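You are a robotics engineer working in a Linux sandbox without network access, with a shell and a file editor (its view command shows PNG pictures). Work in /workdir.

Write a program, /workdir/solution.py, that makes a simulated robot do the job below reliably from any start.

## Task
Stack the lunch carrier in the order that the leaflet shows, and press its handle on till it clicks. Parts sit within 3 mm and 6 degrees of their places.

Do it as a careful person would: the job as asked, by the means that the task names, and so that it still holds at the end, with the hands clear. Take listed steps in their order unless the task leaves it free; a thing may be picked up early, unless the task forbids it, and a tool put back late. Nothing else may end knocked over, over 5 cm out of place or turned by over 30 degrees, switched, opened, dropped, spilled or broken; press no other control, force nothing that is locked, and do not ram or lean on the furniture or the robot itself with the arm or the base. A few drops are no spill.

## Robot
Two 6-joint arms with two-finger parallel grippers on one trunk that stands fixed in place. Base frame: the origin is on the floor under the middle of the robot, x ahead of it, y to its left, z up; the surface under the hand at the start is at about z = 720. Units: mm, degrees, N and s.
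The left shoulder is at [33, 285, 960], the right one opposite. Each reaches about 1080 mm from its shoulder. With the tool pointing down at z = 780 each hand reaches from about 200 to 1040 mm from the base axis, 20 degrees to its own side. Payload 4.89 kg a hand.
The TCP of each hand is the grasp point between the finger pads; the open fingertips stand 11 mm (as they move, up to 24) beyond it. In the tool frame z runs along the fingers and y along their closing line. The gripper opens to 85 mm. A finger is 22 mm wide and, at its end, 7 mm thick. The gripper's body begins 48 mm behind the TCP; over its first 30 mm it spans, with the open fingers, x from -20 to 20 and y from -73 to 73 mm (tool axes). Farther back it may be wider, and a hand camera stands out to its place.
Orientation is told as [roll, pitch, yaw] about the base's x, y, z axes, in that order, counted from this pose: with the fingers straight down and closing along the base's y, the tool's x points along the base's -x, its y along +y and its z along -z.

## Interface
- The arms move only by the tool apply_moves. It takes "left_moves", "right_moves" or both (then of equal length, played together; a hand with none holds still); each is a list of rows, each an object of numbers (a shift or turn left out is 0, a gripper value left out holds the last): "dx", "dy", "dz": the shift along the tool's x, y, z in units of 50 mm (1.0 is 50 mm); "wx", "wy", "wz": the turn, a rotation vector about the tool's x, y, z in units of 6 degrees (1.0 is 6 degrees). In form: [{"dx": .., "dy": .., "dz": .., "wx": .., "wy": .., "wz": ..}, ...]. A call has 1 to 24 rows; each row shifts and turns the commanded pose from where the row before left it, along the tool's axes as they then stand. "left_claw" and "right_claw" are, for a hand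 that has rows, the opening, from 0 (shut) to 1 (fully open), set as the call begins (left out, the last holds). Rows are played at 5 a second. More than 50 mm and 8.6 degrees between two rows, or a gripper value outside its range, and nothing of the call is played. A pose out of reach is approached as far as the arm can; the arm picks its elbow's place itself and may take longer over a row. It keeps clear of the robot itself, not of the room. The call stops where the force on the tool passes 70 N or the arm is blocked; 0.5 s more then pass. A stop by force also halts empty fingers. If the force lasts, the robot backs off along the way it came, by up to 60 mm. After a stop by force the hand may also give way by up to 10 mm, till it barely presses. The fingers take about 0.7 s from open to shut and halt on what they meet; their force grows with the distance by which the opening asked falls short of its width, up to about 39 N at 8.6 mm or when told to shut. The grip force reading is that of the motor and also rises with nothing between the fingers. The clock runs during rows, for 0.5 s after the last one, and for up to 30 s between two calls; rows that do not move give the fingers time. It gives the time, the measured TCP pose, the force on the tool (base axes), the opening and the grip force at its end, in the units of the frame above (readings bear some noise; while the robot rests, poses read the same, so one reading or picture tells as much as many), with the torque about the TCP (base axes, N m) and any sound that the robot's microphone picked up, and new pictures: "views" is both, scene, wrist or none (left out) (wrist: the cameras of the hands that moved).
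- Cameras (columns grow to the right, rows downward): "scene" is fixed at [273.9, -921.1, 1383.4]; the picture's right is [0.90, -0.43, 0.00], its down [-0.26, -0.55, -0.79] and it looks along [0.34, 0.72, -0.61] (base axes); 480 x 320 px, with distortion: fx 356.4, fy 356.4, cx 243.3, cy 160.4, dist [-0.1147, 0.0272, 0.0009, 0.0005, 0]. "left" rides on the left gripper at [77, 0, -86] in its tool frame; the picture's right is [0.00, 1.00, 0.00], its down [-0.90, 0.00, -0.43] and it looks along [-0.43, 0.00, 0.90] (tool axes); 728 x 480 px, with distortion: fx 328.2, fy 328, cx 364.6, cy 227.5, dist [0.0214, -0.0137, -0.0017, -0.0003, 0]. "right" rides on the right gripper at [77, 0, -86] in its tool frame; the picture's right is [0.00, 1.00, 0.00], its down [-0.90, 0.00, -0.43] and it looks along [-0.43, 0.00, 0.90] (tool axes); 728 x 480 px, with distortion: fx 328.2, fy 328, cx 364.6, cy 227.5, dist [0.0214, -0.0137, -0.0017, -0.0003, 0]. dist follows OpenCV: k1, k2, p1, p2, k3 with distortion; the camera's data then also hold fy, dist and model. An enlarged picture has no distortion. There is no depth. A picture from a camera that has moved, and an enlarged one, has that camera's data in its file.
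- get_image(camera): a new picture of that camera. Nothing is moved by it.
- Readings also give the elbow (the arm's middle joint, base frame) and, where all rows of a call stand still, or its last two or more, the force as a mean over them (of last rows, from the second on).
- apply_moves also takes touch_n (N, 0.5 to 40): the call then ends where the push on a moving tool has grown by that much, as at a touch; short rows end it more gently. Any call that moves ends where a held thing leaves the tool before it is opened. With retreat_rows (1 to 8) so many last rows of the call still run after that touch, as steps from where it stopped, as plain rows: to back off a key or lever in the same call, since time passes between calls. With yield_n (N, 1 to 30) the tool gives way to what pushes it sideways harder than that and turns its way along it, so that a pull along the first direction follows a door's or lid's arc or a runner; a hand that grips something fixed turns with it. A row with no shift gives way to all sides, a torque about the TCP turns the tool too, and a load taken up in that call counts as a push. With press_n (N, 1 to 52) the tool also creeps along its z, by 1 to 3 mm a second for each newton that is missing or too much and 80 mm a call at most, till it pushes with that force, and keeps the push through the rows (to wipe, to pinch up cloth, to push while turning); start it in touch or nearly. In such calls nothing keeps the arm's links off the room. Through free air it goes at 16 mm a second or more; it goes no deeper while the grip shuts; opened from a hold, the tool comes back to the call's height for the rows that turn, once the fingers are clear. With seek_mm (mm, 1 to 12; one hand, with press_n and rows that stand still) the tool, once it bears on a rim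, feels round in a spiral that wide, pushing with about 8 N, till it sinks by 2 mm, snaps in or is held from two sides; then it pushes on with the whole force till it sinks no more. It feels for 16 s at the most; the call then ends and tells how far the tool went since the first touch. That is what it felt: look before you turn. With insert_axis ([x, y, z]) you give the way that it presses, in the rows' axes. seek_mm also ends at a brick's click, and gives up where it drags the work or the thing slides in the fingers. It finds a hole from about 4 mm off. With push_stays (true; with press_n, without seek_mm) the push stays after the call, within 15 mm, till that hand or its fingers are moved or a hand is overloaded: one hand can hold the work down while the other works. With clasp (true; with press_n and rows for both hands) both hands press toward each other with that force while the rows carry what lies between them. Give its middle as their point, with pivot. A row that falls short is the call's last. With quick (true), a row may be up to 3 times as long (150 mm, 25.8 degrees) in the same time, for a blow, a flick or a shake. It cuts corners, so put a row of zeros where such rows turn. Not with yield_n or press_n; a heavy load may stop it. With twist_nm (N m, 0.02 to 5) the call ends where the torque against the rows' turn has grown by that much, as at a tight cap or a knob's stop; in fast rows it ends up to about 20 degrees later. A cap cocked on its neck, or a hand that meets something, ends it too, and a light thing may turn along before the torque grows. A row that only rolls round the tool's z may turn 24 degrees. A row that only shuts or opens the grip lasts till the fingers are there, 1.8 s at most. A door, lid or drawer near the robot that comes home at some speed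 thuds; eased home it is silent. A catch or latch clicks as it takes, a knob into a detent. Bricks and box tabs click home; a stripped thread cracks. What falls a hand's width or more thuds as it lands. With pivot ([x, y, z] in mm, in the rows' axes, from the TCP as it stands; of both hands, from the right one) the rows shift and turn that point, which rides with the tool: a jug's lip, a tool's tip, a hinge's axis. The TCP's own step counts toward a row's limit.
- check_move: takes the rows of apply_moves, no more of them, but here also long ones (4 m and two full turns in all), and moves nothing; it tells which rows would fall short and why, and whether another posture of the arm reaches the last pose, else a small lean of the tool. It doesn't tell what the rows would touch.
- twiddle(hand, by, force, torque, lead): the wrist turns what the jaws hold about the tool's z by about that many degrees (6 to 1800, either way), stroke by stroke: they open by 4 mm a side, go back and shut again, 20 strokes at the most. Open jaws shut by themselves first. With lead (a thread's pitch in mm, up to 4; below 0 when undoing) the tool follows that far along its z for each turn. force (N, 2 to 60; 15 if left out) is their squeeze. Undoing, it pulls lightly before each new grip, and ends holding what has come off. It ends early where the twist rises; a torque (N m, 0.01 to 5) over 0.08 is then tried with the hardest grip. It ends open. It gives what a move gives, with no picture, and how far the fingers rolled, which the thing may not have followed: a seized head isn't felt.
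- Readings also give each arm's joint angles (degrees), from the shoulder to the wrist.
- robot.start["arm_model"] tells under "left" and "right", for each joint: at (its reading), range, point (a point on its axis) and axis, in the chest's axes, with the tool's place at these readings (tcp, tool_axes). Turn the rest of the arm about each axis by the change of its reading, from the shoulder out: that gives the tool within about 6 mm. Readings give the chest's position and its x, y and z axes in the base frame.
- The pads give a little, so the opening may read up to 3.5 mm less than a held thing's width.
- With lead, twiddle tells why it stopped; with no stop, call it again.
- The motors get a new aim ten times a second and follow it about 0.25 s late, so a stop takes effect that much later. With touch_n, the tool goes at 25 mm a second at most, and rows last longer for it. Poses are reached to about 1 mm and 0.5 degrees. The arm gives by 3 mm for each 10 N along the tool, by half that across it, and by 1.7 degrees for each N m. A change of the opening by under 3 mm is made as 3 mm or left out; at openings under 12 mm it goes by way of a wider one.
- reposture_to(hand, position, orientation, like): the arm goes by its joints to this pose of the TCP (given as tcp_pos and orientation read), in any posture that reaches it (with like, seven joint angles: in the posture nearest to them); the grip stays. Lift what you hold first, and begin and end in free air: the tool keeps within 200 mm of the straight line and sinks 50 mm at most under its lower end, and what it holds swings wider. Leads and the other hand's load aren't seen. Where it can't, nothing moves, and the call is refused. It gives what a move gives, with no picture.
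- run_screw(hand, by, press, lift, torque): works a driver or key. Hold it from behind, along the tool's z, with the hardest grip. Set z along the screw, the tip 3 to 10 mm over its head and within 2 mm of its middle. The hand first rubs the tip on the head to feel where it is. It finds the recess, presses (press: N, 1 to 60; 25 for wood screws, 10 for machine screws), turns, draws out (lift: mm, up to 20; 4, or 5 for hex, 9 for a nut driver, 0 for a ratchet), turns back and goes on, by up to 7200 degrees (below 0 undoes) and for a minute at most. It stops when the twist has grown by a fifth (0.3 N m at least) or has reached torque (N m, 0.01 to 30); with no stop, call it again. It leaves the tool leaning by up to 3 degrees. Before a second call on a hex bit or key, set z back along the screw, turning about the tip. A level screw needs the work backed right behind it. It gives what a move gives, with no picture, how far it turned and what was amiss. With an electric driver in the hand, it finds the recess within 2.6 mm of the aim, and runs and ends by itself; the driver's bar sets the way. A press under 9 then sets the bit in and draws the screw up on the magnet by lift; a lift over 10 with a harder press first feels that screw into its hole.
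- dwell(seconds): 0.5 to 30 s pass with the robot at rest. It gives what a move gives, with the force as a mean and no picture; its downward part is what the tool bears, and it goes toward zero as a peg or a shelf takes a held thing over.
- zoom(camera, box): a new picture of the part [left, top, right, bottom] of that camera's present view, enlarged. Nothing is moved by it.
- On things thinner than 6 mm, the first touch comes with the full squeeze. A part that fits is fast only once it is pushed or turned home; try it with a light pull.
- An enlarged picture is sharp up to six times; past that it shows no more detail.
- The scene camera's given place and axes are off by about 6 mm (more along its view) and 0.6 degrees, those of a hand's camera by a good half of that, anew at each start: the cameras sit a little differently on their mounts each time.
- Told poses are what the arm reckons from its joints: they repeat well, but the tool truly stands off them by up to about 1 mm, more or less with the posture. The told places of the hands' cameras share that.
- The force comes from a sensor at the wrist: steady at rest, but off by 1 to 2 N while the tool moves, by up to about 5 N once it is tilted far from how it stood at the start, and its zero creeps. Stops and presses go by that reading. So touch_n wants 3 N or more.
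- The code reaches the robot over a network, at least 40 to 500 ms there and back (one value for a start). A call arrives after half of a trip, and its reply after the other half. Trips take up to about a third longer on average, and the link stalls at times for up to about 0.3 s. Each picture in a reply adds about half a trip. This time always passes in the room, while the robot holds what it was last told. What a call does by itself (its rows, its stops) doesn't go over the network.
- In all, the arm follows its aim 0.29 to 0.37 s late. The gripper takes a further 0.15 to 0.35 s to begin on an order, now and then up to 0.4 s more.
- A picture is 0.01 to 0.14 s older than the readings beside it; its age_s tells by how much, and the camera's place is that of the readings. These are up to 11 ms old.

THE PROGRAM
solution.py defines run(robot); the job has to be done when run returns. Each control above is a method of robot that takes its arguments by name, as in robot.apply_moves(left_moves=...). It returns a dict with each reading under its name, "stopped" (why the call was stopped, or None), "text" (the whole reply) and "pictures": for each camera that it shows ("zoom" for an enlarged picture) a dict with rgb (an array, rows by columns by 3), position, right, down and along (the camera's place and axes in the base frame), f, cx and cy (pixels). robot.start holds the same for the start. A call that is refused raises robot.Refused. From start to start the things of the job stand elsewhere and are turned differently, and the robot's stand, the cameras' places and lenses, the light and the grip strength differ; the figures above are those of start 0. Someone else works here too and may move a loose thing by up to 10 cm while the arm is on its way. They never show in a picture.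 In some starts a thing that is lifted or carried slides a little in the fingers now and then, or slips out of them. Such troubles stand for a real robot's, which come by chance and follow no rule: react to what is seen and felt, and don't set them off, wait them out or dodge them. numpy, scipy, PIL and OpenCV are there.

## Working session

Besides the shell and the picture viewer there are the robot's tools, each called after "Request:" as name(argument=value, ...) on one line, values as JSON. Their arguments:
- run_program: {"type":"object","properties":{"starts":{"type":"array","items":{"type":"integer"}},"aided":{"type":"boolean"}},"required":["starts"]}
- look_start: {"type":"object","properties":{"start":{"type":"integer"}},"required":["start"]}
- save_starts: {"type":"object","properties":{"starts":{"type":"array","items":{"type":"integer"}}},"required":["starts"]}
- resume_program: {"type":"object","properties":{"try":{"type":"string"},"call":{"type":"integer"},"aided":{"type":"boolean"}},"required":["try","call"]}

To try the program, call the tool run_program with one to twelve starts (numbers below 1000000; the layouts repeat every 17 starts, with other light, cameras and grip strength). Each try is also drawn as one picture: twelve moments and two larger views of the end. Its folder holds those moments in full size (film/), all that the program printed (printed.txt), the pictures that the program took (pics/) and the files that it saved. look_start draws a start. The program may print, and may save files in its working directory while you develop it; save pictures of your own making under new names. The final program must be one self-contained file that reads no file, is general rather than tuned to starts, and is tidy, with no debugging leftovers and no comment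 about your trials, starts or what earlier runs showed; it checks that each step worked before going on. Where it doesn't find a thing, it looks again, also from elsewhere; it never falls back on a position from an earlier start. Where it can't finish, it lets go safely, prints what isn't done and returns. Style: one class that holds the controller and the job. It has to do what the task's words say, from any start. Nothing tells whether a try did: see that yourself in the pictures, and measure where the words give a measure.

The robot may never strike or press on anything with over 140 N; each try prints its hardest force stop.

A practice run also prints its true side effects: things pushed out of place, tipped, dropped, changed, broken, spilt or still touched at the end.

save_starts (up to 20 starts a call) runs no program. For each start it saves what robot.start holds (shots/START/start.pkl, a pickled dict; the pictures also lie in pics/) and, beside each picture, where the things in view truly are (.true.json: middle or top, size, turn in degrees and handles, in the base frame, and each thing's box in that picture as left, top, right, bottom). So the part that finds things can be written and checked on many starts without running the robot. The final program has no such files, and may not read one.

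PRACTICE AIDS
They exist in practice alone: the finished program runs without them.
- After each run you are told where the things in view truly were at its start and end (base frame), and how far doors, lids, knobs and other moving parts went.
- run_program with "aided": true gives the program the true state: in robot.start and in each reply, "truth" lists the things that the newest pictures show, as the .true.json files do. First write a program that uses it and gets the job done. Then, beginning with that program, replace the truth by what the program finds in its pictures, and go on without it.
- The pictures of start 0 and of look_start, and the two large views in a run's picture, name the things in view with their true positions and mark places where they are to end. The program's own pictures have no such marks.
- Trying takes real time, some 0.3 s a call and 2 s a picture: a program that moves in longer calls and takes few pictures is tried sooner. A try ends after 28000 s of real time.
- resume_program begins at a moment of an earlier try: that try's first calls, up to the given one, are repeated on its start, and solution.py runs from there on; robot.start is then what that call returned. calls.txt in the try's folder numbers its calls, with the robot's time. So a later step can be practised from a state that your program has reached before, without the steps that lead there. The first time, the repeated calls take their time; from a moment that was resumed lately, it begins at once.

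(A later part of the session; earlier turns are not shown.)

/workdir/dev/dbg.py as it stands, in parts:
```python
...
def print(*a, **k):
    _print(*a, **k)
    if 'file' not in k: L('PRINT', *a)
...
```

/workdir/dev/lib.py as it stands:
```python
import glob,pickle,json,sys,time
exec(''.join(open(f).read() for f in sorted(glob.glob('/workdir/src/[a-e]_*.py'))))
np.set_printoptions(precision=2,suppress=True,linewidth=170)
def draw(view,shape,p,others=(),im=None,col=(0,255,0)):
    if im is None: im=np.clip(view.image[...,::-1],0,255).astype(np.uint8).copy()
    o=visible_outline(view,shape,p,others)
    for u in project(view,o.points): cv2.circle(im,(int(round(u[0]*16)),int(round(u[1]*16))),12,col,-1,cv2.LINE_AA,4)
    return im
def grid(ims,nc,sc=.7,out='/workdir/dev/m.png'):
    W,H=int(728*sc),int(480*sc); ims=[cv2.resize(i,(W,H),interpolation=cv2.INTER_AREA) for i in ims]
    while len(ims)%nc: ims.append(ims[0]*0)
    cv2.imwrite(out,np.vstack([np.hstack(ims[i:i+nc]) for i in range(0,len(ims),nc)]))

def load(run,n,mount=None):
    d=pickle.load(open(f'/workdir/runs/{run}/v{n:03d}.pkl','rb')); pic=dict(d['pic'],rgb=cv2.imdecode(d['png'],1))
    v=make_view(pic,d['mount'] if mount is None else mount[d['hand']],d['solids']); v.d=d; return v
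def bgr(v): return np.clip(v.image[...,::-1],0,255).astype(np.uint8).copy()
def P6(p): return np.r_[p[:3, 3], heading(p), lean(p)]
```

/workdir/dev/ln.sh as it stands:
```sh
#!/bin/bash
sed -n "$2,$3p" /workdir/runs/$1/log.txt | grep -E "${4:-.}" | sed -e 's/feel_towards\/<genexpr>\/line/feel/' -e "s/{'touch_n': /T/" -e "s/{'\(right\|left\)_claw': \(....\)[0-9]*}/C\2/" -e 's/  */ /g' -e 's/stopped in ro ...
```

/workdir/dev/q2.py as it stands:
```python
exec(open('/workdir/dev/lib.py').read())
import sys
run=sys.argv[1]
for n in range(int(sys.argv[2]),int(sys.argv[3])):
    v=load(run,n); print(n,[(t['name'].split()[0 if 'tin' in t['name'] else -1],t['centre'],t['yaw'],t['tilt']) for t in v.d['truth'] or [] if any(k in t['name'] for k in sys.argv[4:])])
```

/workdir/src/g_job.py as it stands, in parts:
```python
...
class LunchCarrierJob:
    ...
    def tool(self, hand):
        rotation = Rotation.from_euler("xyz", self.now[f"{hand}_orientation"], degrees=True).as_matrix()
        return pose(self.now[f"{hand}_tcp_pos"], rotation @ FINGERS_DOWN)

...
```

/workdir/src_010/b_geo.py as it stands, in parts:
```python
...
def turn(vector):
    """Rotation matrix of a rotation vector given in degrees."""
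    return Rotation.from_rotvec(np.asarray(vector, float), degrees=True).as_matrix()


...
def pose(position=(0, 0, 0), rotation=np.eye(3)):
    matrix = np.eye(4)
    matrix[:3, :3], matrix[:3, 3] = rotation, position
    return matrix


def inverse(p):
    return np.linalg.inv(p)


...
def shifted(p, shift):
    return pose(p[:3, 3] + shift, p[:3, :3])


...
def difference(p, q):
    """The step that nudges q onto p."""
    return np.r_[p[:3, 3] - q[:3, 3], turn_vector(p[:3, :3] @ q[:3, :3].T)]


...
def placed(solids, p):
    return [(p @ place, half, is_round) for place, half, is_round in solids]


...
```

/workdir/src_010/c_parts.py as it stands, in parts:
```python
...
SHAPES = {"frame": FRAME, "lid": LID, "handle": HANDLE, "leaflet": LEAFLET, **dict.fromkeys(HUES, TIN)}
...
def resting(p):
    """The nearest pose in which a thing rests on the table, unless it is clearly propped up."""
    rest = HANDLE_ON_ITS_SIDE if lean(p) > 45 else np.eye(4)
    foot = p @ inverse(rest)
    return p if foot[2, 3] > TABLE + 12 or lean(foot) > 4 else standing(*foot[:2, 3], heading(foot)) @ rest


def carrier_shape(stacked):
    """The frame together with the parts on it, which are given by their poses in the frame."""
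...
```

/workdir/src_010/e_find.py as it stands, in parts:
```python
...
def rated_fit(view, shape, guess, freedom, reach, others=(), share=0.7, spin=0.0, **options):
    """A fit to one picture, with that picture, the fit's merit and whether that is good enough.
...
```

```bash
cd /workdir; dev/ln.sh 012_start14 215 315 | grep -v "fit line_up\|fit refit carrier"
```

```text
 t=257.4 r find/go_to_see/travel n=12 [681.8, -602.0, 1021.1] [-0.1, 8.0, -16.2] err 1.3 0.12 F [0.3, 1.2, 0.5] w 22.0 
VIEW 39 right t=257.4 by find fetch
 fit refit ['red'] sup 0.57 n 400 merit 0.92 d [ 0.18 0.6 -0.69 0. 0.01 0.02] at [ 689.27 -603.04 719.31 46.71 0.01]
 fit refit ['red'] sup 0.57 n 400 merit 0.92 d [ 0.01 -0.01 -0.1 0. 0.01 -0.75] at [ 689.28 -603.05 719.21 46.71 0.03]
 t=260.7 r take/approach/travel n=11 [650.1, -565.6, 851.4] [0.0, 0.0, 46.8] err 0.8 0.10 F [0.5, 0.3, 0.3] w 22.0 C0.25 
VIEW 40 right t=260.7 by look_at approach
 fit refit ['red'] sup 0.83 n 316 merit 0.91 d [ 1.02 0.57 -1.51 -0.04 -0.07 -0.04] at [ 690.29 -602.48 718.49 46.67 0.08]
 fit refit ['red'] sup 0.83 n 315 merit 0.91 d [ 0.06 -0.03 -0.05 -0.04 -0.06 0.01] at [ 690.35 -602.5 718.44 46.68 0.15]
 t=264.1 r feel n=12 [650.9, -565.0, 806.8] [0.0, 0.0, 46.8] err 1.2 0.12 F [0.5, 0.3, 0.8] w 22.0 T4} 
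VIEW 41 right t=264.1 by look_at approach
 fit refit ['red'] sup 0.83 n 276 merit 0.91 d [-0.05 0.44 -1.55 -0.06 -0.13 0.02] at [ 690.3 -602.06 718.45 46.69 0.14]
 fit refit ['red'] sup 0.84 n 276 merit 0.91 d [ 0.08 -0.04 -0.07 -0.05 -0.08 0.02] at [ 690.38 -602.1 718.38 46.72 0.23]
 t=266.5 r feel n=7 [651.4, -565.4, 782.8] [0.0, 0.0, 46.8] err 0.2 0.08 F [0.8, 0.2, 0.8] w 22.0 T4} 
VIEW 42 right t=266.5 by look_at approach
 fit refit ['red'] sup 0.84 n 273 merit 0.92 d [ 0.01 -0.07 -1.67 -0.07 -0.16 -0.03] at [ 690.39 -602.17 718.33 46.69 0.18]
 fit refit ['red'] sup 0.85 n 273 merit 0.92 d [ 0.09 -0.04 -0.07 -0.06 -0.09 0.03] at [ 690.48 -602.21 718.26 46.72 0.29]
 t=268.7 r take/grasp/set_fingers n=3 [651.4, -565.4, 781.9] [0.0, 0.0, 46.7] err 0.8 0.04 F [0.2, 0.0, 1.3] w 5.2 {'right_claw': 0.0} 
 t=270.1 r take/rise/line n=4 [651.4, -565.4, 831.9] [0.3, 0.0, 46.8] err 0.6 0.31 F [0.4, 0.8, -2.8] w 5.2 
 t=274.7 r put_on/hover/travel n=33 [610.5, -457.5, 969.2] [0.2, 0.0, 89.2] err 214.4 0.25 F [0.6, 0.7, 0.0] w 0.0 stopped in row 18 (right hand): the held thing lef
PRINT Trouble: the yellow slipped out of the right hand.
 t=278.1 r find/go_to_see/travel n=13 [582.0, -261.6, 1022.4] [0.1, 7.9, 17.2] err 0.8 0.31 F [0.1, 0.2, 0.1] w 0.0 
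VIEW 43 right t=278.1 by find install
 fit refit ['red'] sup 0.61 n 407 merit 0.64 d [-5.16 1.72 -0.13 -0.04 0.01 -1.14] at [ 658.8 -456.51 719.87 -1.14 0.04]
 fit refit ['red'] sup 0.60 n 406 merit 0.64 d [-0.03 0. 0.02 -0.04 0. -2.58] at [ 658.77 -456.51 719.89 -13.46 0.08]
 fit refit ['lid'] sup 0.52 n 160 merit 0.96 d [ 1.47 -0.28 -1.98 -0. 0.02 0. ] at [565.28 29.67 718.02 0. 0.02]
 t=281.2 r find/go_to_see/travel n=9 [656.5, -458.0, 1022.7] [0.0, 8.1, -3.6] err 0.2 0.10 F [-0.1, 0.7, 0.2] w 0.0 
VIEW 44 right t=281.2 by find fetch
 fit refit ['red'] sup 0.69 n 388 merit 0.69 d [-4.14 1.29 -1.43 -0. 0. 2.2 ] at [ 659.82 -456.94 718.57 2.2 0. ]
 fit refit ['red'] sup 0.69 n 387 merit 0.70 d [ 0. 0. -0.15 -0. 0.01 1.66] at [ 659.82 -456.94 718.42 -5.13 0.01]
 fit refit ['handle'] sup 0.51 n 258 merit 0.54 d [ 0.3 -1.18 0.55 0. 0. -0.47] at [804.54 -82.54 736.78 -81.92 100. ]
 t=284.1 r take/approach/travel n=8 [664.6, -403.7, 852.0] [0.1, 0.2, -5.1] err 1.0 0.22 F [-0.2, -0.1, 0.8] w 22.0 C0.25 
VIEW 45 right t=284.1 by look_at approach
 fit refit ['red'] sup 0.67 n 315 merit 0.74 d [ 0.83 0.91 -1.45 -0.1 -0.02 -2.74] at [ 660.65 -456.03 718.55 -7.87 0.1 ]
 fit refit ['red'] sup 0.67 n 313 merit 0.75 d [ 0. -0.06 -0.04 -0.08 -0.02 -1.36] at [ 660.65 -456.09 718.51 4.27 0.19]
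 t=287.5 r feel n=12 [656.7, -402.2, 808.6] [0.1, 0.3, 4.1] err 1.1 0.36 F [0.1, 0.8, 0.0] w 22.0 T4} 
VIEW 46 right t=287.5 by look_at approach
 fit refit ['red'] sup 0.65 n 277 merit 0.71 d [ 0.14 0.45 -1.51 -0.15 -0.08 1.51] at [ 660.79 -455.64 718.49 5.77 0.17]
 fit refit ['red'] sup 0.66 n 280 merit 0.73 d [ 0.16 -0.13 -0.12 -0.13 -0.08 1.33] at [ 660.95 -455.76 718.37 19.85 0.32]
 t=289.9 r feel n=8 [647.1, -404.4, 791.9] [0.0, -0.1, 15.2] err 10.3 4.65 F [-0.4, 0.4, 1.3] w 22.0 T4} TOUCH7
PRINT Trouble: the right hand met something on its way to the yellow.
 t=291.7 r install/clear_hands/line n=6 [646.8, -404.7, 841.9] [0.0, -0.1, 15.7] err 0.4 0.50 F [0.1, 0.6, -0.7] w 22.0 
 t=294.9 r find/go_to_see/travel n=12 [581.5, -262.5, 1022.2] [0.1, 8.0, 17.7] err 1.7 0.79 F [-0.1, 0.2, 0.4] w 22.0 
VIEW 47 right t=294.9 by find install
 fit refit ['red'] sup 0.63 n 408 merit 0.67 d [-0.73 -0.58 -0.55 -0.05 -0.01 2.54] at [ 660.22 -456.34 719.45 22.39 0.05]
 fit refit ['red'] sup 0.64 n 408 merit 0.67 d [ 0.17 -0.16 -0.25 -0.05 -0.02 2.17] at [ 660.38 -456.5 719.2 25.31 0.1 ]
 fit refit ['lid'] sup 0.52 n 160 merit 0.97 d [ 1.48 -0.36 -2.13 -0. 0.02 0. ] at [565.29 29.58 717.87 0. 0.02]
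 t=298.0 r find/go_to_see/travel n=9 [654.1, -455.3, 1020.5] [0.0, 8.1, -2.8] err 0.8 0.59 F [0.6, 0.7, 0.2] w 22.0 
VIEW 48 right t=298.0 by find fetch
 fit refit ['red'] sup 0.67 n 392 merit 0.69 d [ 0.07 -0.84 -1.78 -0. 0. 0.17] at [ 661.02 -456.6 718.22 20.02 0. ]
 fit refit ['red'] sup 0.67 n 391 merit 0.68 d [ 0.08 0.03 -0.32 -0. -0.01 0.9 ] at [ 661.1 -456.57 717.89 15.67 0.01]
 fit refit ['handle'] sup 0.51 n 262 merit 0.54 d [ 0.31 -2.01 0.48 0.01 0.01 -0.33] at [804.55 -83.36 736.71 -81.78 100. ]
 t=301.0 r take/approach/travel n=8 [679.9, -506.7, 851.0] [0.0, 0.1, 20.3] err 0.6 0.30 F [-0.1, 0.7, 0.4] w 22.0 C0.25 
VIEW 49 right t=301.0 by look_at approach
 fit refit ['red'] sup 0.74 n 318 merit 0.73 d [ 1.27 0.87 -1.53 -0.01 0.01 -1.29] at [ 662.29 -455.73 718.47 18.73 0.01]
 fit refit ['red'] sup 0.74 n 318 merit 0.75 d [-0. 0.01 -0.01 0. 0.01 -2.48] at [ 662.29 -455.72 718.46 3.5 0.03]
 t=304.4 r feel n=12 [665.7, -509.0, 807.7] [0.0, 0.2, 3.5] err 0.3 0.20 F [0.9, 0.4, 0.2] w 22.0 T4} 
VIEW 50 right t=304.4 by look_at approach
 fit refit ['red'] sup 0.70 n 279 merit 0.69 d [ 0.02 0.16 -1.64 0.05 -0.02 -0.52] at [ 662.3 -455.56 718.36 2.98 0.05]
 fit refit ['red'] sup 0.71 n 279 merit 0.72 d [ 0.08 0.05 -0.07 0.05 -0.04 -3.51] at [ 662.39 -455.51 718.3 -14.78 0.12]
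 t=306.9 r feel n=8 [653.8, -508.6, 791.4] [-0.4, -0.3, -9.9] err 10.2 4.91 F [0.3, 0.4, 0.3] w 22.0 T4} TOUCH8
PRINT Trouble: the right hand met something on its way to the yellow.
 t=308.5 r install/clear_hands/line n=5 [653.7, -508.4, 841.1] [-0.3, -0.3, -9.9] err 0.4 0.10 F [0.4, 0.2, 0.0] w 22.0 
 t=311.9 r find/go_to_see/travel n=13 [582.0, -261.7, 1022.9] [-0.2, 7.9, 16.9] err 1.1 0.22 F [0.3, 0.1, 0.1] w 22.0 
VIEW 51 right t=311.9 by find install
 fit refit ['red'] sup 0.61 n 406 merit 0.67 d [-1.23 -0.96 -0.41 -0.04 0.01 3.01] at [ 661.16 -456.47 719.59 -11.77 0.04]
 fit refit ['red'] sup 0.61 n 406 merit 0.67 d [ 0.05 -0.12 -0.14 -0.04 0. 0.1 ] at [ 661.21 -456.59 719.45 -11.67 0.09]
 fit refit ['lid'] sup 0.52 n 160 merit 0.96 d [ 1.38 -0.51 -2.18 -0.01 0.01 0. ] at [565.19 29.43 717.82 0. 0.02]
 t=315.1 r find/go_to_see/travel n=9 [655.1, -455.2, 1020.6] [-0.1, 8.1, -3.2] err 0.4 0.23 F [-0.3, 0.8, 0.3] w 22.0 
VIEW 52 right t=315.1 by find fetch
 fit refit ['red'] sup 0.64 n 401 merit 0.66 d [ 0.16 -1.28 -1.31 -0. 0.01 -0.49] at [ 662.55 -456.79 718.69 -15.27 0.01]
 fit refit ['red'] sup 0.65 n 400 merit 0.68 d [ 0.06 0.02 -0.24 -0. 0.01 1.39] at [ 662.61 -456.77 718.45 -22.88 0.02]
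 fit refit ['handle'] sup 0.50 n 259 merit 0.55 d [ 0.56 -1.63 0.53 0.01 0. -0.27] at [804.8 -82.99 736.76 -81.72 100. ]
 t=318.0 r take/approach/travel n=8 [641.9, -506.2, 851.4] [0.1, 0.1, -22.8] err 0.4 0.17 F [0.6, 0.7, 0.8] w 22.0 C0.25 
VIEW 53 right t=318.0 by look_at approach
 fit refit ['red'] sup 0.70 n 323 merit 0.73 d [ 0.63 0.63 -1.44 0.01 -0.01 -1.24] at [ 663.24 -456.13 718.56 -24.12 0.01]
 fit refit ['red'] sup 0.71 n 318 merit 0.73 d [ 0.01 0.01 -0.02 0.01 -0. -1.41] at [ 663.25 -456.12 718.54 -36.78 0.02]
 t=321.5 r feel n=12 [631.3, -498.8, 808.0] [0.1, 0.3, -36.6] err 0.5 0.36 F [-0.2, 0.4, -0.1] w 22.0 T4} 
VIEW 54 right t=321.5 by look_at approach
 fit refit ['red'] sup 0.69 n 279 merit 0.70 d [-0.29 -0.44 -1.9 -0. -0.07 -0.98] at [ 662.96 -456.56 718.1 -37.76 0.07]
 fit refit ['red'] sup 0.71 n 279 merit 0.72 d [-0.01 0.03 -0.02 0.01 -0.04 0.5 ] at [ 662.96 -456.53 718.08 -52.26 0.11]
 t=324.1 r feel n=8 [620.7, -488.9, 782.3] [0.0, 0.0, -52.2] err 0.5 0.06 F [0.0, 0.4, 0.6] w 22.0 T4} 
VIEW 55 right t=324.1 by look_at approach
 fit refit ['red'] sup 0.70 n 268 merit 0.71 d [ 0.1 0.06 -1.69 -0.02 -0.14 -1.2 ] at [ 663.06 -456.47 718.31 -53.46 0.14]
 fit refit ['red'] sup 0.71 n 268 merit 0.72 d [ 0.08 -0.02 -0.05 -0.02 -0.09 -0.22] at [ 663.14 -456.48 718.26 -65.68 0.23]
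 t=326.3 r take/grasp/set_fingers n=3 [620.5, -488.7, 782.7] [-0.1, 0.0, -52.2] err 0.6 0.11 F [0.7, 0.2, 0.6] w 3.5 {'right_claw': 0.0} 
 t=327.8 r take/rise/line n=4 [620.0, -488.5, 833.1] [-0.1, 0.1, -52.2] err 1.0 0.13 F [0.3, 0.9, -2.7] w 3.5 
 t=334.9 r put_on/hover/travel n=27 [537.5, -270.3, 1001.0] [-0.1, 0.1, -77.2] err 0.6 0.17 F [-0.1, 0.3, -1.8] w 3.5 
VIEW 56 right t=334.9 by line_up hover
 fit measure_load ['red'] sup 0.67 n 235 merit 0.63 d [ 0.72 -1.27 -1.96 0.27 -0.27 -0.49] at [ 591.37 -259.32 934.79 -91.23 0.55]
```

```bash
cd /workdir; dev/ln.sh 012_start14 440 681 "^  t=|VIEW|PRINT|fit line_up \['frame" | head -75; python3 dev/q2.py 012_start14 75 86 handle frame
```

```text
 t=452.5 r fetch/hand_over/travel n=18 [509.7, -84.9, 877.3] [46.5, -1.0, 1.7] err 0.6 0.18 F [0.0, 2.4, 1.9] w 40.2 C0.47 
VIEW 78 right t=452.5 by hand_over fetch
 t=454.2 r fetch/hand_over/settle n=2 [508.0, -84.6, 875.6] [45.8, 0.4, -0.3] err 1.1 0.07 F [-0.1, 2.0, 1.7] w 40.2 
 t=456.6 r feel n=9 [507.9, -59.3, 850.5] [45.8, 0.4, -0.2] err 0.6 0.16 F [-0.1, 1.6, 1.9] w 40.2 T4} 
 t=459.1 r feel n=9 [508.4, -34.3, 826.0] [45.8, 0.4, -0.3] err 0.4 0.07 F [0.0, 2.1, 1.6] w 40.2 T4} 
 t=460.9 r hand_over/grasp/set_fingers n=3 [508.5, -34.3, 826.0] [45.8, 0.4, -0.2] err 0.3 0.15 F [0.0, 1.6, 1.6] w 18.9 {'right_claw': 0.0} 
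 t=462.6 l hand_over/release/set_fingers n=3 [473.6, 10.4, 804.5] [-45.0, 0.4, -0.2] err 0.3 0.09 F [-0.5, 0.6, 3.6] w 14.0 C0.16 
 t=464.4 l fetch/hand_over/line n=6 [473.8, 59.9, 853.7] [-45.0, 0.4, -0.2] err 0.5 0.07 F [-0.7, 0.1, 3.7] w 14.0 
 t=468.3 l hand_over/park/travel n=16 [429.3, 519.8, 1060.3] [0.0, 0.0, 0.2] err 0.8 0.20 F [-0.9, 0.0, 0.1] w 14.0 
 t=476.5 r put_on/hover/travel n=33 [587.5, -257.8, 986.8] [-0.1, 0.1, 89.3] err 0.4 0.24 F [-0.5, 0.8, -1.0] w 18.9 
VIEW 79 right t=476.5 by line_up hover
 fit line_up ['frame'] sup 0.00 n 0 merit 0.00 d [0. 0. 0. 0. 0. 0.] at [ 589.11 -258.39 720.58 89.25 0. ]
 t=478.4 r hover/line_up/settle n=2 [588.8, -258.5, 988.1] [1.3, 0.2, 90.3] err 0.5 0.30 F [0.5, 1.0, -0.4] w 18.9 
 t=479.6 r feel n=3 [588.6, -258.5, 978.2] [1.3, 0.2, 90.3] err 0.3 0.23 F [0.0, 0.2, 0.2] w 18.9 T4} 
VIEW 80 right t=479.6 by line_up put_on
 fit line_up ['frame'] sup 0.00 n 0 merit 0.00 d [0. 0. 0. 0. 0. 0.] at [ 589.79 -258.52 719.72 88.87 0. ]
 t=481.6 r put_on/line_up/settle n=2 [590.2, -259.9, 976.2] [1.3, -1.1, 90.3] err 0.8 0.24 F [0.3, 0.7, 0.5] w 18.9 
 t=483.9 r feel n=10 [589.4, -258.9, 967.2] [1.3, -1.1, 90.3] err 4.6 0.18 F [0.3, 1.0, 0.4] w 18.9 T3.5} TOUCH9
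 t=485.0 r install/put_on/line n=2 [589.4, -259.3, 976.5] [1.3, -1.1, 90.3] err 0.4 0.00 F [0.1, 0.6, -0.4] w 18.9 
VIEW 81 right t=485.0 by line_up put_on
 fit line_up ['frame'] sup 0.00 n 0 merit 0.00 d [0. 0. 0. 0. 0. 0.] at [ 589.42 -258.3 720.11 88.37 0. ]
 t=486.9 r put_on/line_up/settle n=2 [589.3, -260.6, 977.4] [1.3, 0.3, 89.3] err 0.6 0.11 F [0.7, 0.5, -0.8] w 18.9 
 t=489.2 r feel n=10 [589.5, -260.6, 968.4] [1.3, 0.2, 89.3] err 5.1 0.14 F [-0.1, 0.2, 0.9] w 18.9 T3.5} TOUCH9
 t=490.3 r install/put_on/line n=2 [589.6, -260.6, 977.1] [1.3, 0.3, 89.3] err 0.3 0.10 F [0.3, 0.2, -0.8] w 18.9 
VIEW 82 right t=490.3 by line_up put_on
 fit line_up ['frame'] sup 0.00 n 0 merit 0.00 d [0. 0. 0. 0. 0. 0.] at [ 589.79 -258.73 719.98 88.36 0. ]
 t=492.4 r put_on/line_up/settle n=3 [589.6, -258.1, 976.5] [-1.5, 1.6, 86.2] err 1.2 0.36 F [0.7, 0.5, -0.3] w 18.9 
 t=494.3 r feel n=10 [590.5, -257.7, 970.1] [-1.5, 1.5, 86.2] err 7.6 0.21 F [0.4, 0.1, -0.1] w 18.9 T3.5} TOUCH7
 t=495.1 r install/put_on/line n=1 [590.2, -257.5, 976.6] [-1.5, 1.6, 86.2] err 0.4 0.10 F [0.2, -0.1, -0.7] w 18.9 
VIEW 83 right t=495.1 by line_up put_on
 fit line_up ['frame'] sup 0.00 n 0 merit 0.00 d [0. 0. 0. 0. 0. 0.] at [ 589.75 -258.68 720.03 88.52 0. ]
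 t=497.0 r put_on/line_up/settle n=2 [589.7, -261.5, 979.7] [-2.2, 0.8, 86.2] err 0.3 0.15 F [-0.3, 0.6, -0.7] w 18.9 
 t=499.5 r feel n=10 [589.3, -261.5, 969.1] [-2.1, 0.8, 86.2] err 4.0 0.11 F [0.6, -0.1, 0.5] w 18.9 T3.5} TOUCH9
 t=500.5 r install/put_on/line n=2 [589.7, -262.5, 979.3] [-2.2, 0.8, 86.2] err 1.1 0.10 F [0.5, 0.2, -0.6] w 18.9 
VIEW 84 right t=500.5 by line_up put_on
 fit line_up ['frame'] sup 0.00 n 0 merit 0.00 d [0. 0. 0. 0. 0. 0.] at [ 589.89 -258.87 720.18 88.52 0. ]
 t=502.4 r put_on/line_up/settle n=2 [590.0, -259.1, 980.1] [-2.3, -1.9, 86.7] err 0.5 0.33 F [0.1, -0.1, -0.2] w 18.9 
 t=505.2 r feel n=10 [589.8, -259.0, 967.8] [-1.9, -2.1, 86.7] err 2.4 0.22 F [0.1, 0.9, 0.8] w 18.9 T3.5} TOUCH10
 t=506.3 r install/put_on/line n=2 [589.6, -259.2, 980.0] [-1.9, -2.2, 86.6] err 0.4 0.14 F [-0.6, 0.4, -0.6] w 18.9 
VIEW 85 right t=506.3 by line_up put_on
 fit line_up ['frame'] sup 0.00 n 0 merit 0.00 d [0. 0. 0. 0. 0. 0.] at [ 589.73 -258.59 720.13 88.62 0. ]
 t=508.3 r put_on/line_up/settle n=2 [588.6, -264.7, 979.5] [-2.8, -2.2, 87.7] err 1.3 0.23 F [0.2, 1.1, -0.1] w 18.9 
 t=510.9 r feel n=10 [588.8, -264.4, 969.2] [-2.7, -2.2, 87.7] err 3.2 0.07 F [0.8, 0.4, 0.8] w 18.9 T3.5} TOUCH10
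 t=512.0 r install/put_on/line n=2 [588.9, -264.6, 980.1] [-2.7, -2.2, 87.7] err 0.3 0.00 F [0.5, 0.6, -0.8] w 18.9 
PRINT Trouble: the handle does not go on.
75 [('frame', [589.0, -256.0, 819.0], 89.0, 0), ('handle', [783.0, -87.0, 732.0], -82.0, 100)]
76 [('frame', [589.0, -256.0, 819.0], 89.0, 0), ('handle', [783.0, -87.0, 732.0], -82.0, 100)]
77 [('frame', [589.0, -256.0, 819.0], 89.0, 0), ('handle', [508.0, -16.0, 809.0], 0.0, 45)]
78 [('frame', [589.0, -256.0, 819.0], 89.0, 0), ('handle', [509.0, -16.0, 808.0], 0.0, 45)]
79 [('frame', [589.0, -256.0, 819.0], 89.0, 0), ('handle', [589.0, -258.0, 962.0], 89.0, 1)]
80 [('frame', [589.0, -256.0, 819.0], 89.0, 0), ('handle', [589.0, -259.0, 953.0], 90.0, 0)]
81 [('frame', [589.0, -256.0, 819.0], 89.0, 0), ('handle', [590.0, -259.0, 952.0], 90.0, 1)]
82 [('frame', [589.0, -256.0, 819.0], 89.0, 0), ('handle', [590.0, -261.0, 952.0], 89.0, 1)]
83 [('frame', [589.0, -256.0, 819.0], 89.0, 0), ('handle', [592.0, -258.0, 952.0], 86.0, 3)]
84 [('frame', [589.0, -256.0, 819.0], 89.0, 0), ('handle', [591.0, -263.0, 955.0], 86.0, 3)]
85 [('frame', [589.0, -256.0, 819.0], 89.0, 0), ('handle', [591.0, -259.0, 955.0], 87.0, 3)]
```

```bash
cd /workdir; grep MOUNT runs/012_start14/log.txt; cat > dev/q6.py <<'E'
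exec(open('/workdir/dev/lib.py').read())
run=sys.argv[1]; ims=[]
for n in map(int,sys.argv[2:]):
    v=load(run,n); d=v.d
    name,off=d['load'][d['hand']]; tool=d['tool']; shape=SHAPES[name]
    T={t['name'].split()[0 if 'tin' in t['name'] else -1]:t for t in d['truth']}
    fits=[]
    for along,out,swing in product((0,-8,8),(0,8),(0,-10,10)):
        guess=tool@pose([along,0,out],turn(swing*Y))@off
        fits.append(rated_fit(v,shape,guess,(6,3,6,3,6,6),6.0,spin=15,prior=tool@off,axes=tool[:3,:3]))
    b=max(fits,key=lambda r:r.merit); im=draw(v,shape,b.pose)
    print(n,'load',P6(b.pose),'merit',np.round([f.merit for f in fits],2),T[name]['centre'],T[name]['yaw'],T[name]['tilt'])
    print('   in tool',difference(inverse(tool)@b.pose,np.eye(4))[:3], 'spread',np.std([difference(f.pose,b.pose) for f in fits],0))
    v.solids=v.solids+placed(shape.solids,b.pose); cs=carrier_shape(d['stacked']); fr=resting(d['things']['frame'])
    r=max((rated_fit(v,cs,shifted(fr,s),(3,3,0.7,.02,.02,.7),6.0,(),.15,prior=fr) for s in (0*X,3*X,-3*X,3*Y,-3*Y)),key=lambda r:r.merit)
    print('   carrier',P6(r.pose),r.merit,{k:(t['centre'],t['yaw']) for k,t in T.items() if k in('frame','yellow','lid')})
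    ims.append(draw(v,cs,r.pose,im=im,col=(0,0,255)))
grid(ims,2,1.25)
E
python3 dev/q6.py 012_start14 79 80 82 84
```

```text
MOUNT [ 7.8   0.53 -0.26  0.21 -0.42  0.4 ] dis 0.53 4
MOUNT [-1.85  0.64  4.16  0.2   0.1   0.34] dis 0.87 5
79 load [ 589.88 -257.25  936.17   88.56    1.61] merit [0.5  0.34 0.32 0.52 0.51 0.55 0.22 0.33 0.4  0.27 0.23 0.33 0.45 0.55 0.22 0.24 0.41 0.17] [589.0, -258.0, 962.0] 89.0 1
   in tool [-0.67 -2.28 50.63] spread [0.87 4.5  4.07 2.82 1.13 0.7 ]
   carrier [ 589.45 -258.67  720.36   89.42    0.  ] 0.7602773444668063 {'frame': ([589.0, -256.0, 819.0], 89.0), 'yellow': ([589.0, -256.0, 849.0], -90.0), 'lid': ([589.0, -257.0, 887.0], -15.0)}
80 load [ 589.54 -258.53  919.95   90.12    1.41] merit [0.48 0.32 0.58 0.53 0.57 0.58 0.27 0.27 0.38 0.36 0.3  0.34 0.58 0.58 0.17 0.38 0.57 0.15] [589.0, -259.0, 953.0] 90.0 0
   in tool [-0.17 -2.26 58.22] spread [1.11 4.38 5.23 2.29 1.62 0.96]
   carrier [ 589.59 -258.46  720.15   88.88    0.  ] 0.7795900809066842 {'frame': ([589.0, -256.0, 819.0], 89.0), 'yellow': ([589.0, -256.0, 849.0], -90.0), 'lid': ([589.0, -257.0, 887.0], -15.0)}
82 load [ 590.19 -260.77  920.1    89.17    1.36] merit [0.57 0.33 0.49 0.51 0.57 0.56 0.26 0.06 0.46 0.3  0.04 0.45 0.52 0.58 0.29 0.26 0.51 0.18] [590.0, -261.0, 952.0] 89.0 1
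   in tool [-0.13 -1.89 56.98] spread [1.01 4.36 4.9  2.23 1.14 1.38]
   carrier [ 589.75 -258.75  720.     88.36    0.  ] 0.753301626145647 {'frame': ([589.0, -256.0, 819.0], 89.0), 'yellow': ([589.0, -256.0, 849.0], -90.0), 'lid': ([589.0, -257.0, 887.0], -15.0)}
84 load [ 591.19 -263.8   923.6    88.37    1.46] merit [0.57 0.44 0.6  0.57 0.55 0.6  0.31 0.3  0.45 0.39 0.24 0.53 0.45 0.6  0.32 0.51 0.57 0.32] [591.0, -263.0, 955.0] 86.0 3
   in tool [ 0.42  0.57 55.73] spread [0.35 4.9  2.38 2.73 0.72 1.07]
   carrier [ 589.96 -258.89  720.2    89.23    0.  ] 0.7687237453592711 {'frame': ([589.0, -256.0, 819.0], 89.0), 'yellow': ([589.0, -256.0, 849.0], -90.0), 'lid': ([589.0, -257.0, 887.0], -15.0)}
```

View /workdir/dev/m.png

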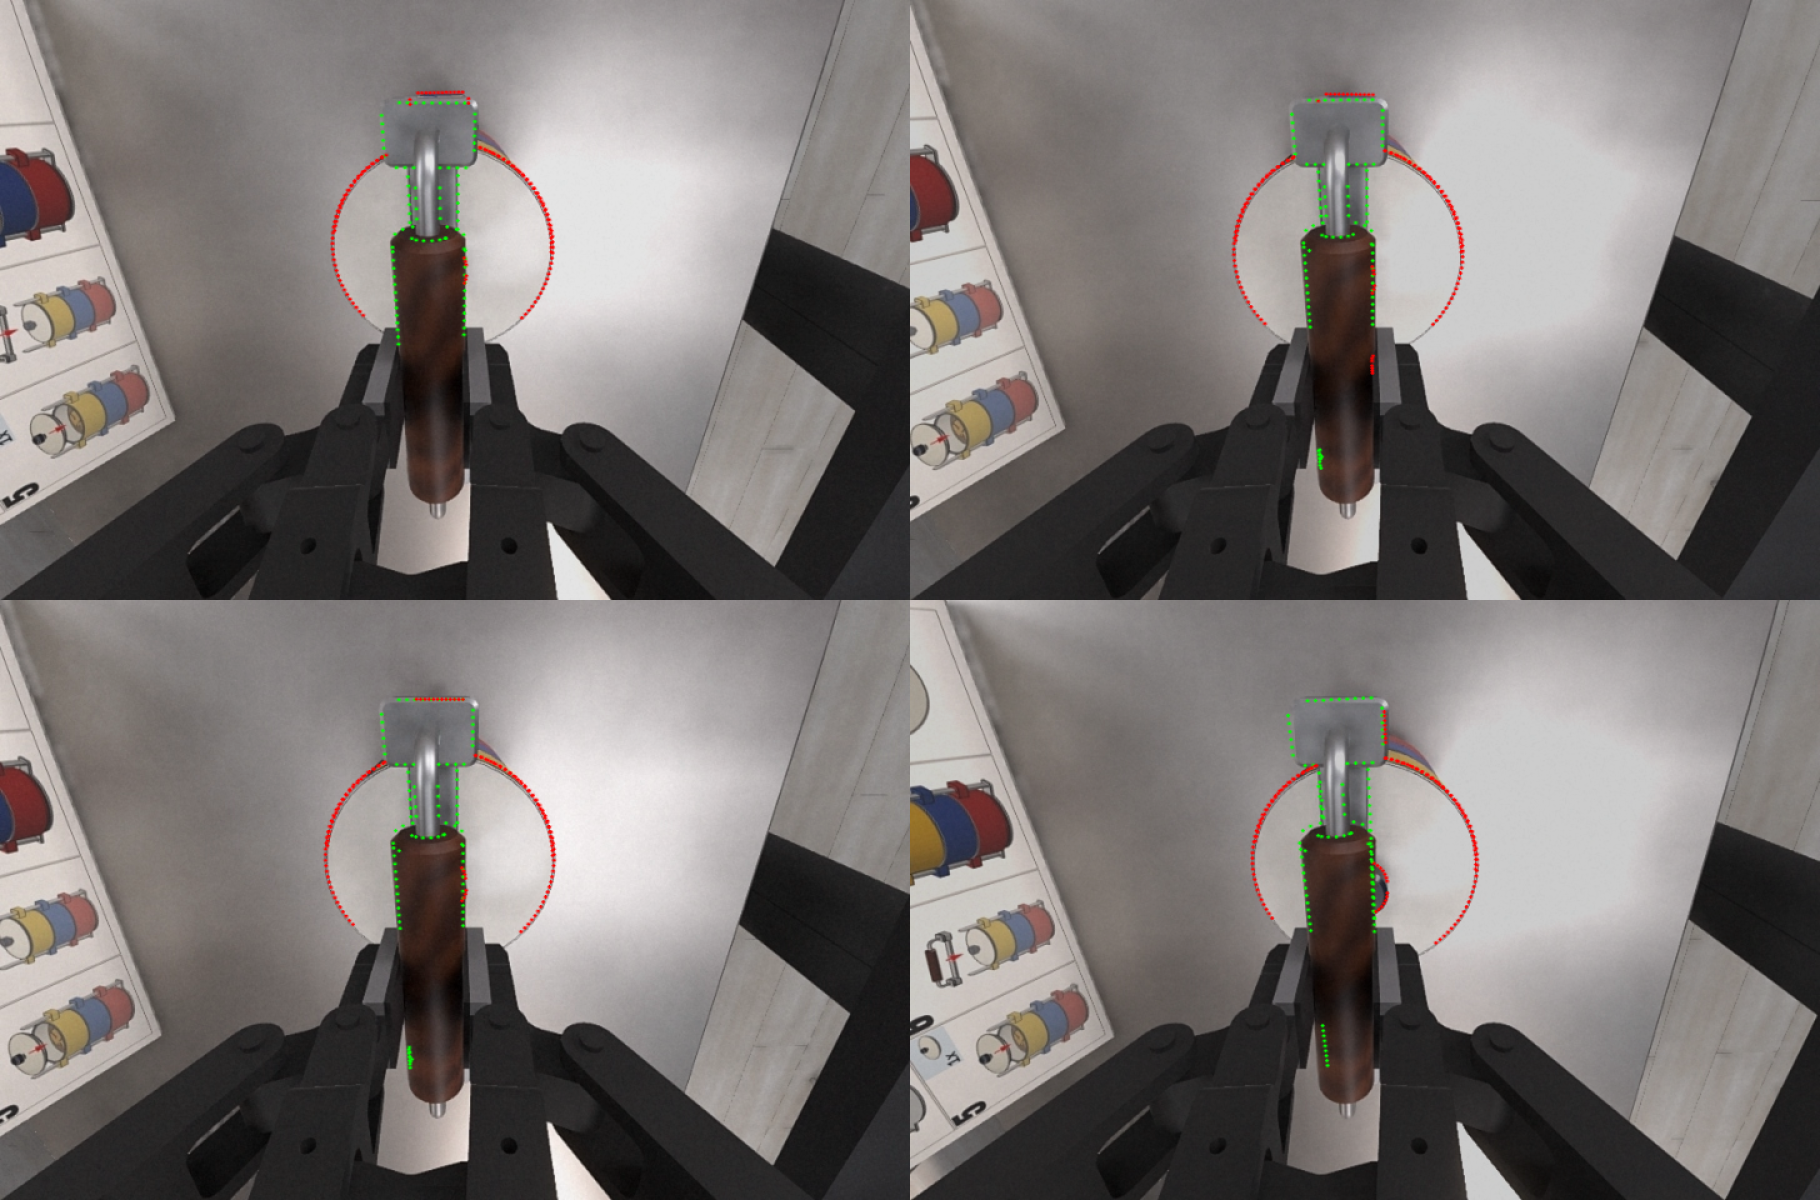

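```bash
cd /workdir; dev/ln.sh 012_start9 98 235 | grep -v "fit line_up carrier\|fit refit \['[lh]" | awk '!(/fit refit/ && prev ~ /fit refit/){print} {prev=$0}' | head -90; python3 dev/q2.py 012_start9 24 38 red frame
```

```text
VIEW 25 right t=144.4 by look_at approach
 fit refit ['red'] sup 0.86 n 272 merit 0.94 d [ 0.06 -0.09 -2.09 -0.16 0.05 -0. ] at [ 607.72 -356.48 717.91 115.83 0.17]
 t=147.3 r take/grasp/set_fingers n=3 [656.3, -332.7, 781.7] [-0.2, 0.0, -64.3] err 0.8 0.16 F [-0.1, -0.2, -0.3] w 5.3 {'right_claw': 0.0} 
 t=149.3 r take/rise/line n=4 [656.3, -332.5, 832.1] [-0.2, 0.0, -64.3] err 0.5 0.12 F [0.1, 0.1, -0.9] w 0.0 stopped in row 4 (right hand): the held thing left the 
PRINT Trouble: the red slipped out of the right hand.
 t=151.2 r install/clear_hands/line n=5 [655.4, -332.6, 882.1] [-0.2, 0.0, -64.3] err 1.1 0.00 F [0.0, -0.1, -1.0] w 0.0 
 t=155.1 r find/go_to_see/travel n=14 [749.3, -147.0, 1021.1] [0.1, 8.1, 21.7] err 0.2 0.14 F [-0.8, -0.8, -0.9] w 0.0 
VIEW 26 right t=155.1 by find install
 fit refit ['frame'] sup 0.58 n 353 merit 0.77 d [-0.26 0.14 -0.85 -0.05 0.04 -0.07] at [ 754.11 -143.91 719.15 89.37 0.06]
 t=159.3 r find/go_to_see/travel n=10 [602.0, -357.3, 1022.7] [0.0, 8.0, 6.8] err 0.4 0.16 F [-0.4, 0.0, -0.7] w 0.0 
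VIEW 27 right t=159.3 by find fetch
 fit refit ['red'] sup 0.30 n 364 merit 0.40 d [ 2.42 5.05 1.29 -0. 0. -2.58] at [ 610.14 -351.23 721.29 -2.58 0.01]
 IDENT red [ 602.15 -345.07 717.63 145.87 0.02] 0.91 ([603.0, -344.0, 747.0], -34.0, 0)
 cpu 0.6
 t=163.1 r take/approach/travel n=9 [632.3, -301.2, 850.6] [-0.2, 0.2, -34.2] err 0.6 0.27 F [0.1, 0.0, -0.8] w 22.1 C0.25 
VIEW 28 right t=163.1 by look_at approach
 fit refit ['red'] sup 0.89 n 317 merit 0.94 d [ 0.37 1.11 -1.84 -0.02 -0.02 -0.09] at [ 602.51 -343.97 718.16 145.78 0.03]
 t=166.9 r feel n=11 [632.6, -300.0, 807.9] [0.3, -0.1, -34.1] err 0.5 0.34 F [-0.3, 0.4, -0.3] w 22.1 T4} 
VIEW 29 right t=166.9 by look_at approach
 fit refit ['red'] sup 0.86 n 277 merit 0.93 d [ 0.09 -0.07 -2.05 -0.12 -0.01 0.04] at [ 602.62 -344.06 717.95 145.83 0.12]
 t=169.9 r feel n=7 [632.6, -299.9, 782.4] [0.3, -0.1, -34.1] err 0.3 0.32 F [-0.4, -0.2, 0.0] w 22.1 T4} 
VIEW 30 right t=169.9 by look_at approach
 fit refit ['red'] sup 0.85 n 274 merit 0.92 d [ 0.06 -0.03 -2.21 -0.14 -0.01 -0.01] at [ 602.68 -344.17 717.79 145.84 0.14]
 t=172.9 r take/grasp/set_fingers n=3 [632.6, -299.8, 782.5] [-0.1, -0.2, -34.2] err 0.1 0.26 F [0.0, 0.2, 0.1] w 5.3 {'right_claw': 0.0} 
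 t=174.7 r take/rise/line n=4 [632.9, -300.0, 831.9] [0.0, -0.2, -34.1] err 0.7 0.14 F [-0.1, 0.3, -4.8] w 5.3 
 t=188.4 r put_on/hover/travel n=51 [701.0, -143.6, 1000.8] [0.0, 0.0, 89.3] err 0.4 0.09 F [-0.6, 0.0, -3.1] w 5.3 
VIEW 31 right t=188.4 by line_up hover
 fit measure_load ['red'] sup 0.79 n 239 merit 0.90 d [-1.02 -0.46 -2.28 -0.21 0.62 1.58] at [ 753.87 -143.77 933.41 -89.06 0.7 ]
 fit measure_load ['red'] sup 0.79 n 239 merit 0.89 d [ 0. -0. -0. -0. -0.01 0. ] at [ 753.87 -143.77 933.41 -89.05 0.69]
 fit line_up ['frame'] sup 0.56 n 135 merit 0.51 d [ 1.19 1.33 0. -0.01 -0. -0.19] at [ 755.29 -142.58 720. 89.18 0.01]
 fit line_up ['frame'] sup 0.56 n 135 merit 0.51 d [-1.81 1.33 -0. -0.01 -0. -0.19] at [ 755.3 -142.58 720. 89.18 0.01]
 fit line_up ['frame'] sup 0.56 n 135 merit 0.51 d [ 4.19 1.33 -0. -0.01 -0. -0.19] at [ 755.29 -142.58 720. 89.18 0.01]
 fit line_up ['frame'] sup 0.56 n 135 merit 0.51 d [ 1.19 -1.67 0. -0.01 -0. -0.19] at [ 755.3 -142.58 720. 89.18 0.01]
 fit line_up ['frame'] sup 0.56 n 135 merit 0.51 d [ 1.19 4.33 -0. -0.01 -0. -0.19] at [ 755.3 -142.58 720. 89.18 0.01]
 fit line_up ['frame'] sup 0.57 n 135 merit 0.51 d [-0. -0.01 0. -0.01 -0. -0. ] at [ 755.3 -142.59 720. 89.18 0.01]
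 t=190.6 r hover/line_up/settle n=2 [702.2, -140.8, 1003.2] [-0.5, -0.4, 87.5] err 0.8 0.13 F [-0.7, -0.4, -3.2] w 5.3 
 t=193.5 r feel n=10 [702.8, -140.2, 956.7] [-0.4, -0.3, 87.5] err 0.6 0.13 F [-0.5, 0.3, -2.7] w 5.3 T4} 
VIEW 32 right t=193.5 by line_up put_on
 fit measure_load ['red'] sup 0.79 n 237 merit 0.89 d [ 0.12 0.06 -0.17 0.05 0. -0.01] at [ 756.52 -141.25 890.15 -90.78 0.12]
 fit measure_load ['red'] sup 0.79 n 237 merit 0.89 d [ 0. 0.01 -0. 0.01 0.01 0. ] at [ 756.53 -141.24 890.15 -90.78 0.12]
 fit line_up ['frame'] sup 0.69 n 131 merit 0.53 d [ 0.08 0.02 -0.04 -0.01 -0. -0.21] at [ 755.38 -142.56 719.96 88.98 0.01]
 fit line_up ['frame'] sup 0.69 n 131 merit 0.53 d [-2.93 0.02 -0.04 -0.01 -0. -0.2 ] at [ 755.37 -142.56 719.96 88.98 0.01]
 fit line_up ['frame'] sup 0.69 n 131 merit 0.53 d [ 3.08 0.02 -0.04 -0.01 -0. -0.2 ] at [ 755.37 -142.56 719.96 88.98 0.01]
 fit line_up ['frame'] sup 0.69 n 131 merit 0.53 d [ 0.08 -2.98 -0.04 -0.01 -0. -0.2 ] at [ 755.37 -142.56 719.96 88.98 0.01]
 fit line_up ['frame'] sup 0.69 n 131 merit 0.53 d [ 0.07 3.02 -0.04 -0.01 -0. -0.2 ] at [ 755.37 -142.56 719.96 88.98 0.01]
 fit line_up ['frame'] sup 0.69 n 131 merit 0.53 d [-0. -0.01 -0. -0.01 -0. -0. ] at [ 755.37 -142.57 719.96 88.98 0.02]
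 t=195.7 r put_on/line_up/settle n=2 [702.9, -140.2, 956.9] [-0.5, -0.4, 87.5] err 0.9 0.25 F [-0.4, 0.3, -2.6] w 5.3 
 t=199.2 r feel n=13 [702.7, -140.2, 939.3] [-0.4, -0.4, 87.5] err 0.6 0.23 F [-0.8, 0.0, -3.0] w 5.3 T3.5} 
 t=202.1 r feel n=10 [703.5, -140.0, 891.6] [-0.5, -0.4, 87.5] err 1.0 0.14 F [0.0, 0.4, -2.9] w 5.3 T7} 
 t=205.0 r feel n=10 [702.8, -139.9, 845.2] [-0.5, -0.4, 87.5] err 0.9 0.14 F [-0.1, -0.4, -3.3] w 4.4 T7} 
 t=208.0 r feel n=10 [702.7, -139.9, 797.2] [-0.5, -0.4, 87.5] err 0.3 0.14 F [0.0, -0.7, -2.7] w 4.4 T7} 
 t=210.6 r feel n=12 [703.3, -139.7, 791.0] [-0.5, -0.3, 87.6] err 7.9 0.17 F [-0.3, 1.1, -2.4] w 4.4 T4} TOUCH9
 t=212.6 r put_on/release/set_fingers n=3 [703.3, -139.7, 791.1] [-0.5, -0.3, 87.5] err 0.1 0.10 F [-0.5, 1.0, -0.5] w 22.1 C0.25 
 t=216.5 r put_on/rise/line n=15 [702.7, -139.5, 1010.9] [-0.5, -0.3, 87.5] err 0.6 0.08 F [-0.1, 0.2, -1.7] w 22.1 
 t=220.0 r is_seated/go_to_see/travel n=12 [760.3, -141.1, 982.6] [-0.1, 7.9, 21.6] err 0.7 0.19 F [-0.4, 0.8, -0.5] w 22.1 
VIEW 33 right t=220.0 by is_seated install
 fit is_seated ['red'] sup 0.69 n 358 merit 0.75 d [ 0.82 0.04 -1.27 0.12 1.15 0.75] at [ 756.19 -142.53 722.23 89.73 1.15]
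 fit is_seated ['red'] sup 0.71 n 358 merit 0.88 d [ 0.2 0.12 -0.1 0.14 -0.19 -0.25] at [ 756.39 -142.41 722.13 93.98 0.99]
 t=223.6 r is_seated/go_to_see/travel n=9 [759.7, -145.0, 982.4] [0.2, 7.8, -23.2] err 0.6 0.28 F [-1.2, 0.0, -0.3] w 22.1 
VIEW 34 right t=223.6 by is_seated install
 fit is_seated ['red'] sup 0.71 n 356 merit 0.79 d [ 0.77 0.31 -1.06 -0.22 0.57 0.21] at [ 756.15 -142.27 722.44 89.19 0.61]
 fit is_seated ['red'] sup 0.71 n 364 merit 0.87 d [ 0.29 0.32 -0.12 0.42 -0.33 0.29] at [ 756.44 -141.94 722.33 93.98 0.31]
PRINT Trouble: the red does not sit in its place.
 t=225.7 r clear_hands/rise/line n=2 [759.6, -145.3, 1011.1] [0.2, 7.8, -23.2] err 0.5 0.21 F [-0.6, 0.5, -1.0] w 22.1 
 t=228.5 r is_seated/go_to_see/travel n=9 [760.5, -140.5, 982.1] [0.0, 8.0, 21.4] err 0.8 0.35 F [-0.9, -0.1, -1.0] w 22.1 
VIEW 35 right t=228.5 by is_seated install
 fit is_seated ['red'] sup 0.69 n 357 merit 0.77 d [ 0.97 0.18 -1.59 0.21 1.05 1.07] at [ 756.34 -142.39 721.91 90.05 1.07]
 fit is_seated ['red'] sup 0.71 n 357 merit 0.89 d [ 0.35 0.14 -0.22 0.17 -0.38 0.22] at [ 756.7 -142.25 721.69 94.02 0.76]
 t=232.0 r is_seated/go_to_see/travel n=9 [759.7, -145.4, 982.0] [-0.2, 7.9, -23.2] err 0.3 0.24 F [-1.0, 0.5, -0.6] w 22.1 
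VIEW 36 right t=232.0 by is_seated install
 fit is_seated ['red'] sup 0.71 n 359 merit 0.78 d [ 0.3 0.13 -1.06 -0.17 0.91 0.19] at [ 755.68 -142.44 722.44 89.17 0.92]
 fit is_seated ['red'] sup 0.71 n 364 merit 0.89 d [ 0.25 0.09 -0.19 0.14 -0.23 0.17] at [ 755.92 -142.35 722.25 93.84 0.68]
 t=235.6 r find/go_to_see/travel n=9 [750.2, -145.1, 1022.9] [0.1, 7.9, 21.7] err 0.5 0.15 F [0.1, 0.3, -0.9] w 22.1 
VIEW 37 right t=235.6 by find install
 fit refit ['frame'] sup 0.43 n 217 merit 0.67 d [ 1.47 -0.71 -0.27 -0.05 0.05 4.37] at [ 756.84 -143.28 719.73 93.35 0.07]
 t=238.7 r find/go_to_see/travel n=4 [750.8, -145.4, 1025.3] [0.1, 7.9, 21.7] err 0.7 0.15 F [-0.3, 0.0, -1.2] w 22.1 
VIEW 38 right t=238.7 by find fetch
 fit refit ['red'] sup 0.71 n 359 merit 0.89 d [ 1.36 -0.3 1.8 0.01 -0.02 0.12] at [ 757.28 -142.65 721.8 93.95 0.02]
 t=243.2 r take/approach/travel n=13 [703.7, -145.7, 1009.0] [-0.1, 0.0, 94.0] err 0.8 0.10 F [0.1, 0.0, -1.3] w 22.1 C0.25 
VIEW 39 right t=243.2 by look_at approach
 fit refit ['red'] sup 0.88 n 357 merit 0.94 d [-0.28 1.11 2.71 -0.03 0. -0.09] at [ 757. -141.53 722.71 93.86 0.03]
 t=247.1 r feel n=11 [703.7, -145.8, 968.6] [-0.1, 0.0, 94.0] err 0.2 0.09 F [-0.4, 0.1, -0.2] w 22.1 T4} 
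 t=250.2 r feel n=11 [703.8, -145.9, 927.2] [-0.1, 0.0, 94.0] err 1.1 0.11 F [0.0, 0.1, -0.6] w 22.1 T4} 
 t=253.1 r feel n=10 [703.9, -146.1, 887.6] [-0.1, 0.0, 94.0] err 0.7 0.13 F [-0.1, -0.8, -0.3] w 22.1 T4} 
 t=256.2 r feel n=11 [703.8, -146.0, 848.3] [0.0, 0.0, 94.0] err 0.8 0.12 F [-0.4, -0.1, -0.8] w 22.1 T4} 
 t=259.3 r feel n=11 [703.3, -146.5, 807.3] [-0.1, 0.0, 94.0] err 1.4 0.17 F [0.2, -0.2, 0.0] w 22.1 T4} 
VIEW 40 right t=259.3 by look_at approach
 fit refit ['red'] sup 0.84 n 259 merit 0.89 d [ 0.28 0.92 1.83 0.07 -0.11 -0. ] at [ 757.26 -140.66 721.83 93.86 0.13]
 t=262.3 r feel n=7 [703.7, -144.4, 783.0] [-0.1, 0.0, 94.0] err 0.5 0.17 F [0.1, 0.5, -0.6] w 22.1 T4} 
VIEW 41 right t=262.3 by look_at approach
24 [('frame', [754.0, -143.0, 819.0], -91.0, 0), ('red', [608.0, -356.0, 747.0], -64.0, 0)]
25 [('frame', [754.0, -143.0, 819.0], -91.0, 0), ('red', [608.0, -356.0, 747.0], -64.0, 0)]
26 [('frame', [754.0, -143.0, 819.0], -91.0, 0), ('red', [603.0, -344.0, 747.0], -34.0, 0)]
27 [('frame', [754.0, -143.0, 819.0], -91.0, 0), ('red', [603.0, -344.0, 747.0], -34.0, 0)]
28 [('frame', [754.0, -143.0, 819.0], -91.0, 0), ('red', [603.0, -344.0, 747.0], -34.0, 0)]
29 [('frame', [754.0, -143.0, 819.0], -91.0, 0), ('red', [603.0, -344.0, 747.0], -34.0, 0)]
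30 [('frame', [754.0, -143.0, 819.0], -91.0, 0), ('red', [603.0, -344.0, 747.0], -34.0, 0)]
31 [('frame', [754.0, -143.0, 819.0], -91.0, 0), ('red', [754.0, -144.0, 963.0], 91.0, 1)]
32 [('frame', [754.0, -143.0, 819.0], -91.0, 0), ('red', [756.0, -142.0, 919.0], 89.0, 0)]
33 [('frame', [757.0, -142.0, 819.0], -86.0, 0), ('red', [757.0, -142.0, 751.0], 94.0, 0)]
34 [('frame', [757.0, -142.0, 819.0], -86.0, 0), ('red', [757.0, -142.0, 751.0], 94.0, 0)]
35 [('frame', [757.0, -142.0, 819.0], -86.0, 0), ('red', [757.0, -142.0, 751.0], 94.0, 0)]
36 [('frame', [757.0, -142.0, 819.0], -86.0, 0), ('red', [757.0, -142.0, 751.0], 94.0, 0)]
37 [('frame', [757.0, -142.0, 819.0], -86.0, 0), ('red', [757.0, -142.0, 751.0], 94.0, 0)]
```

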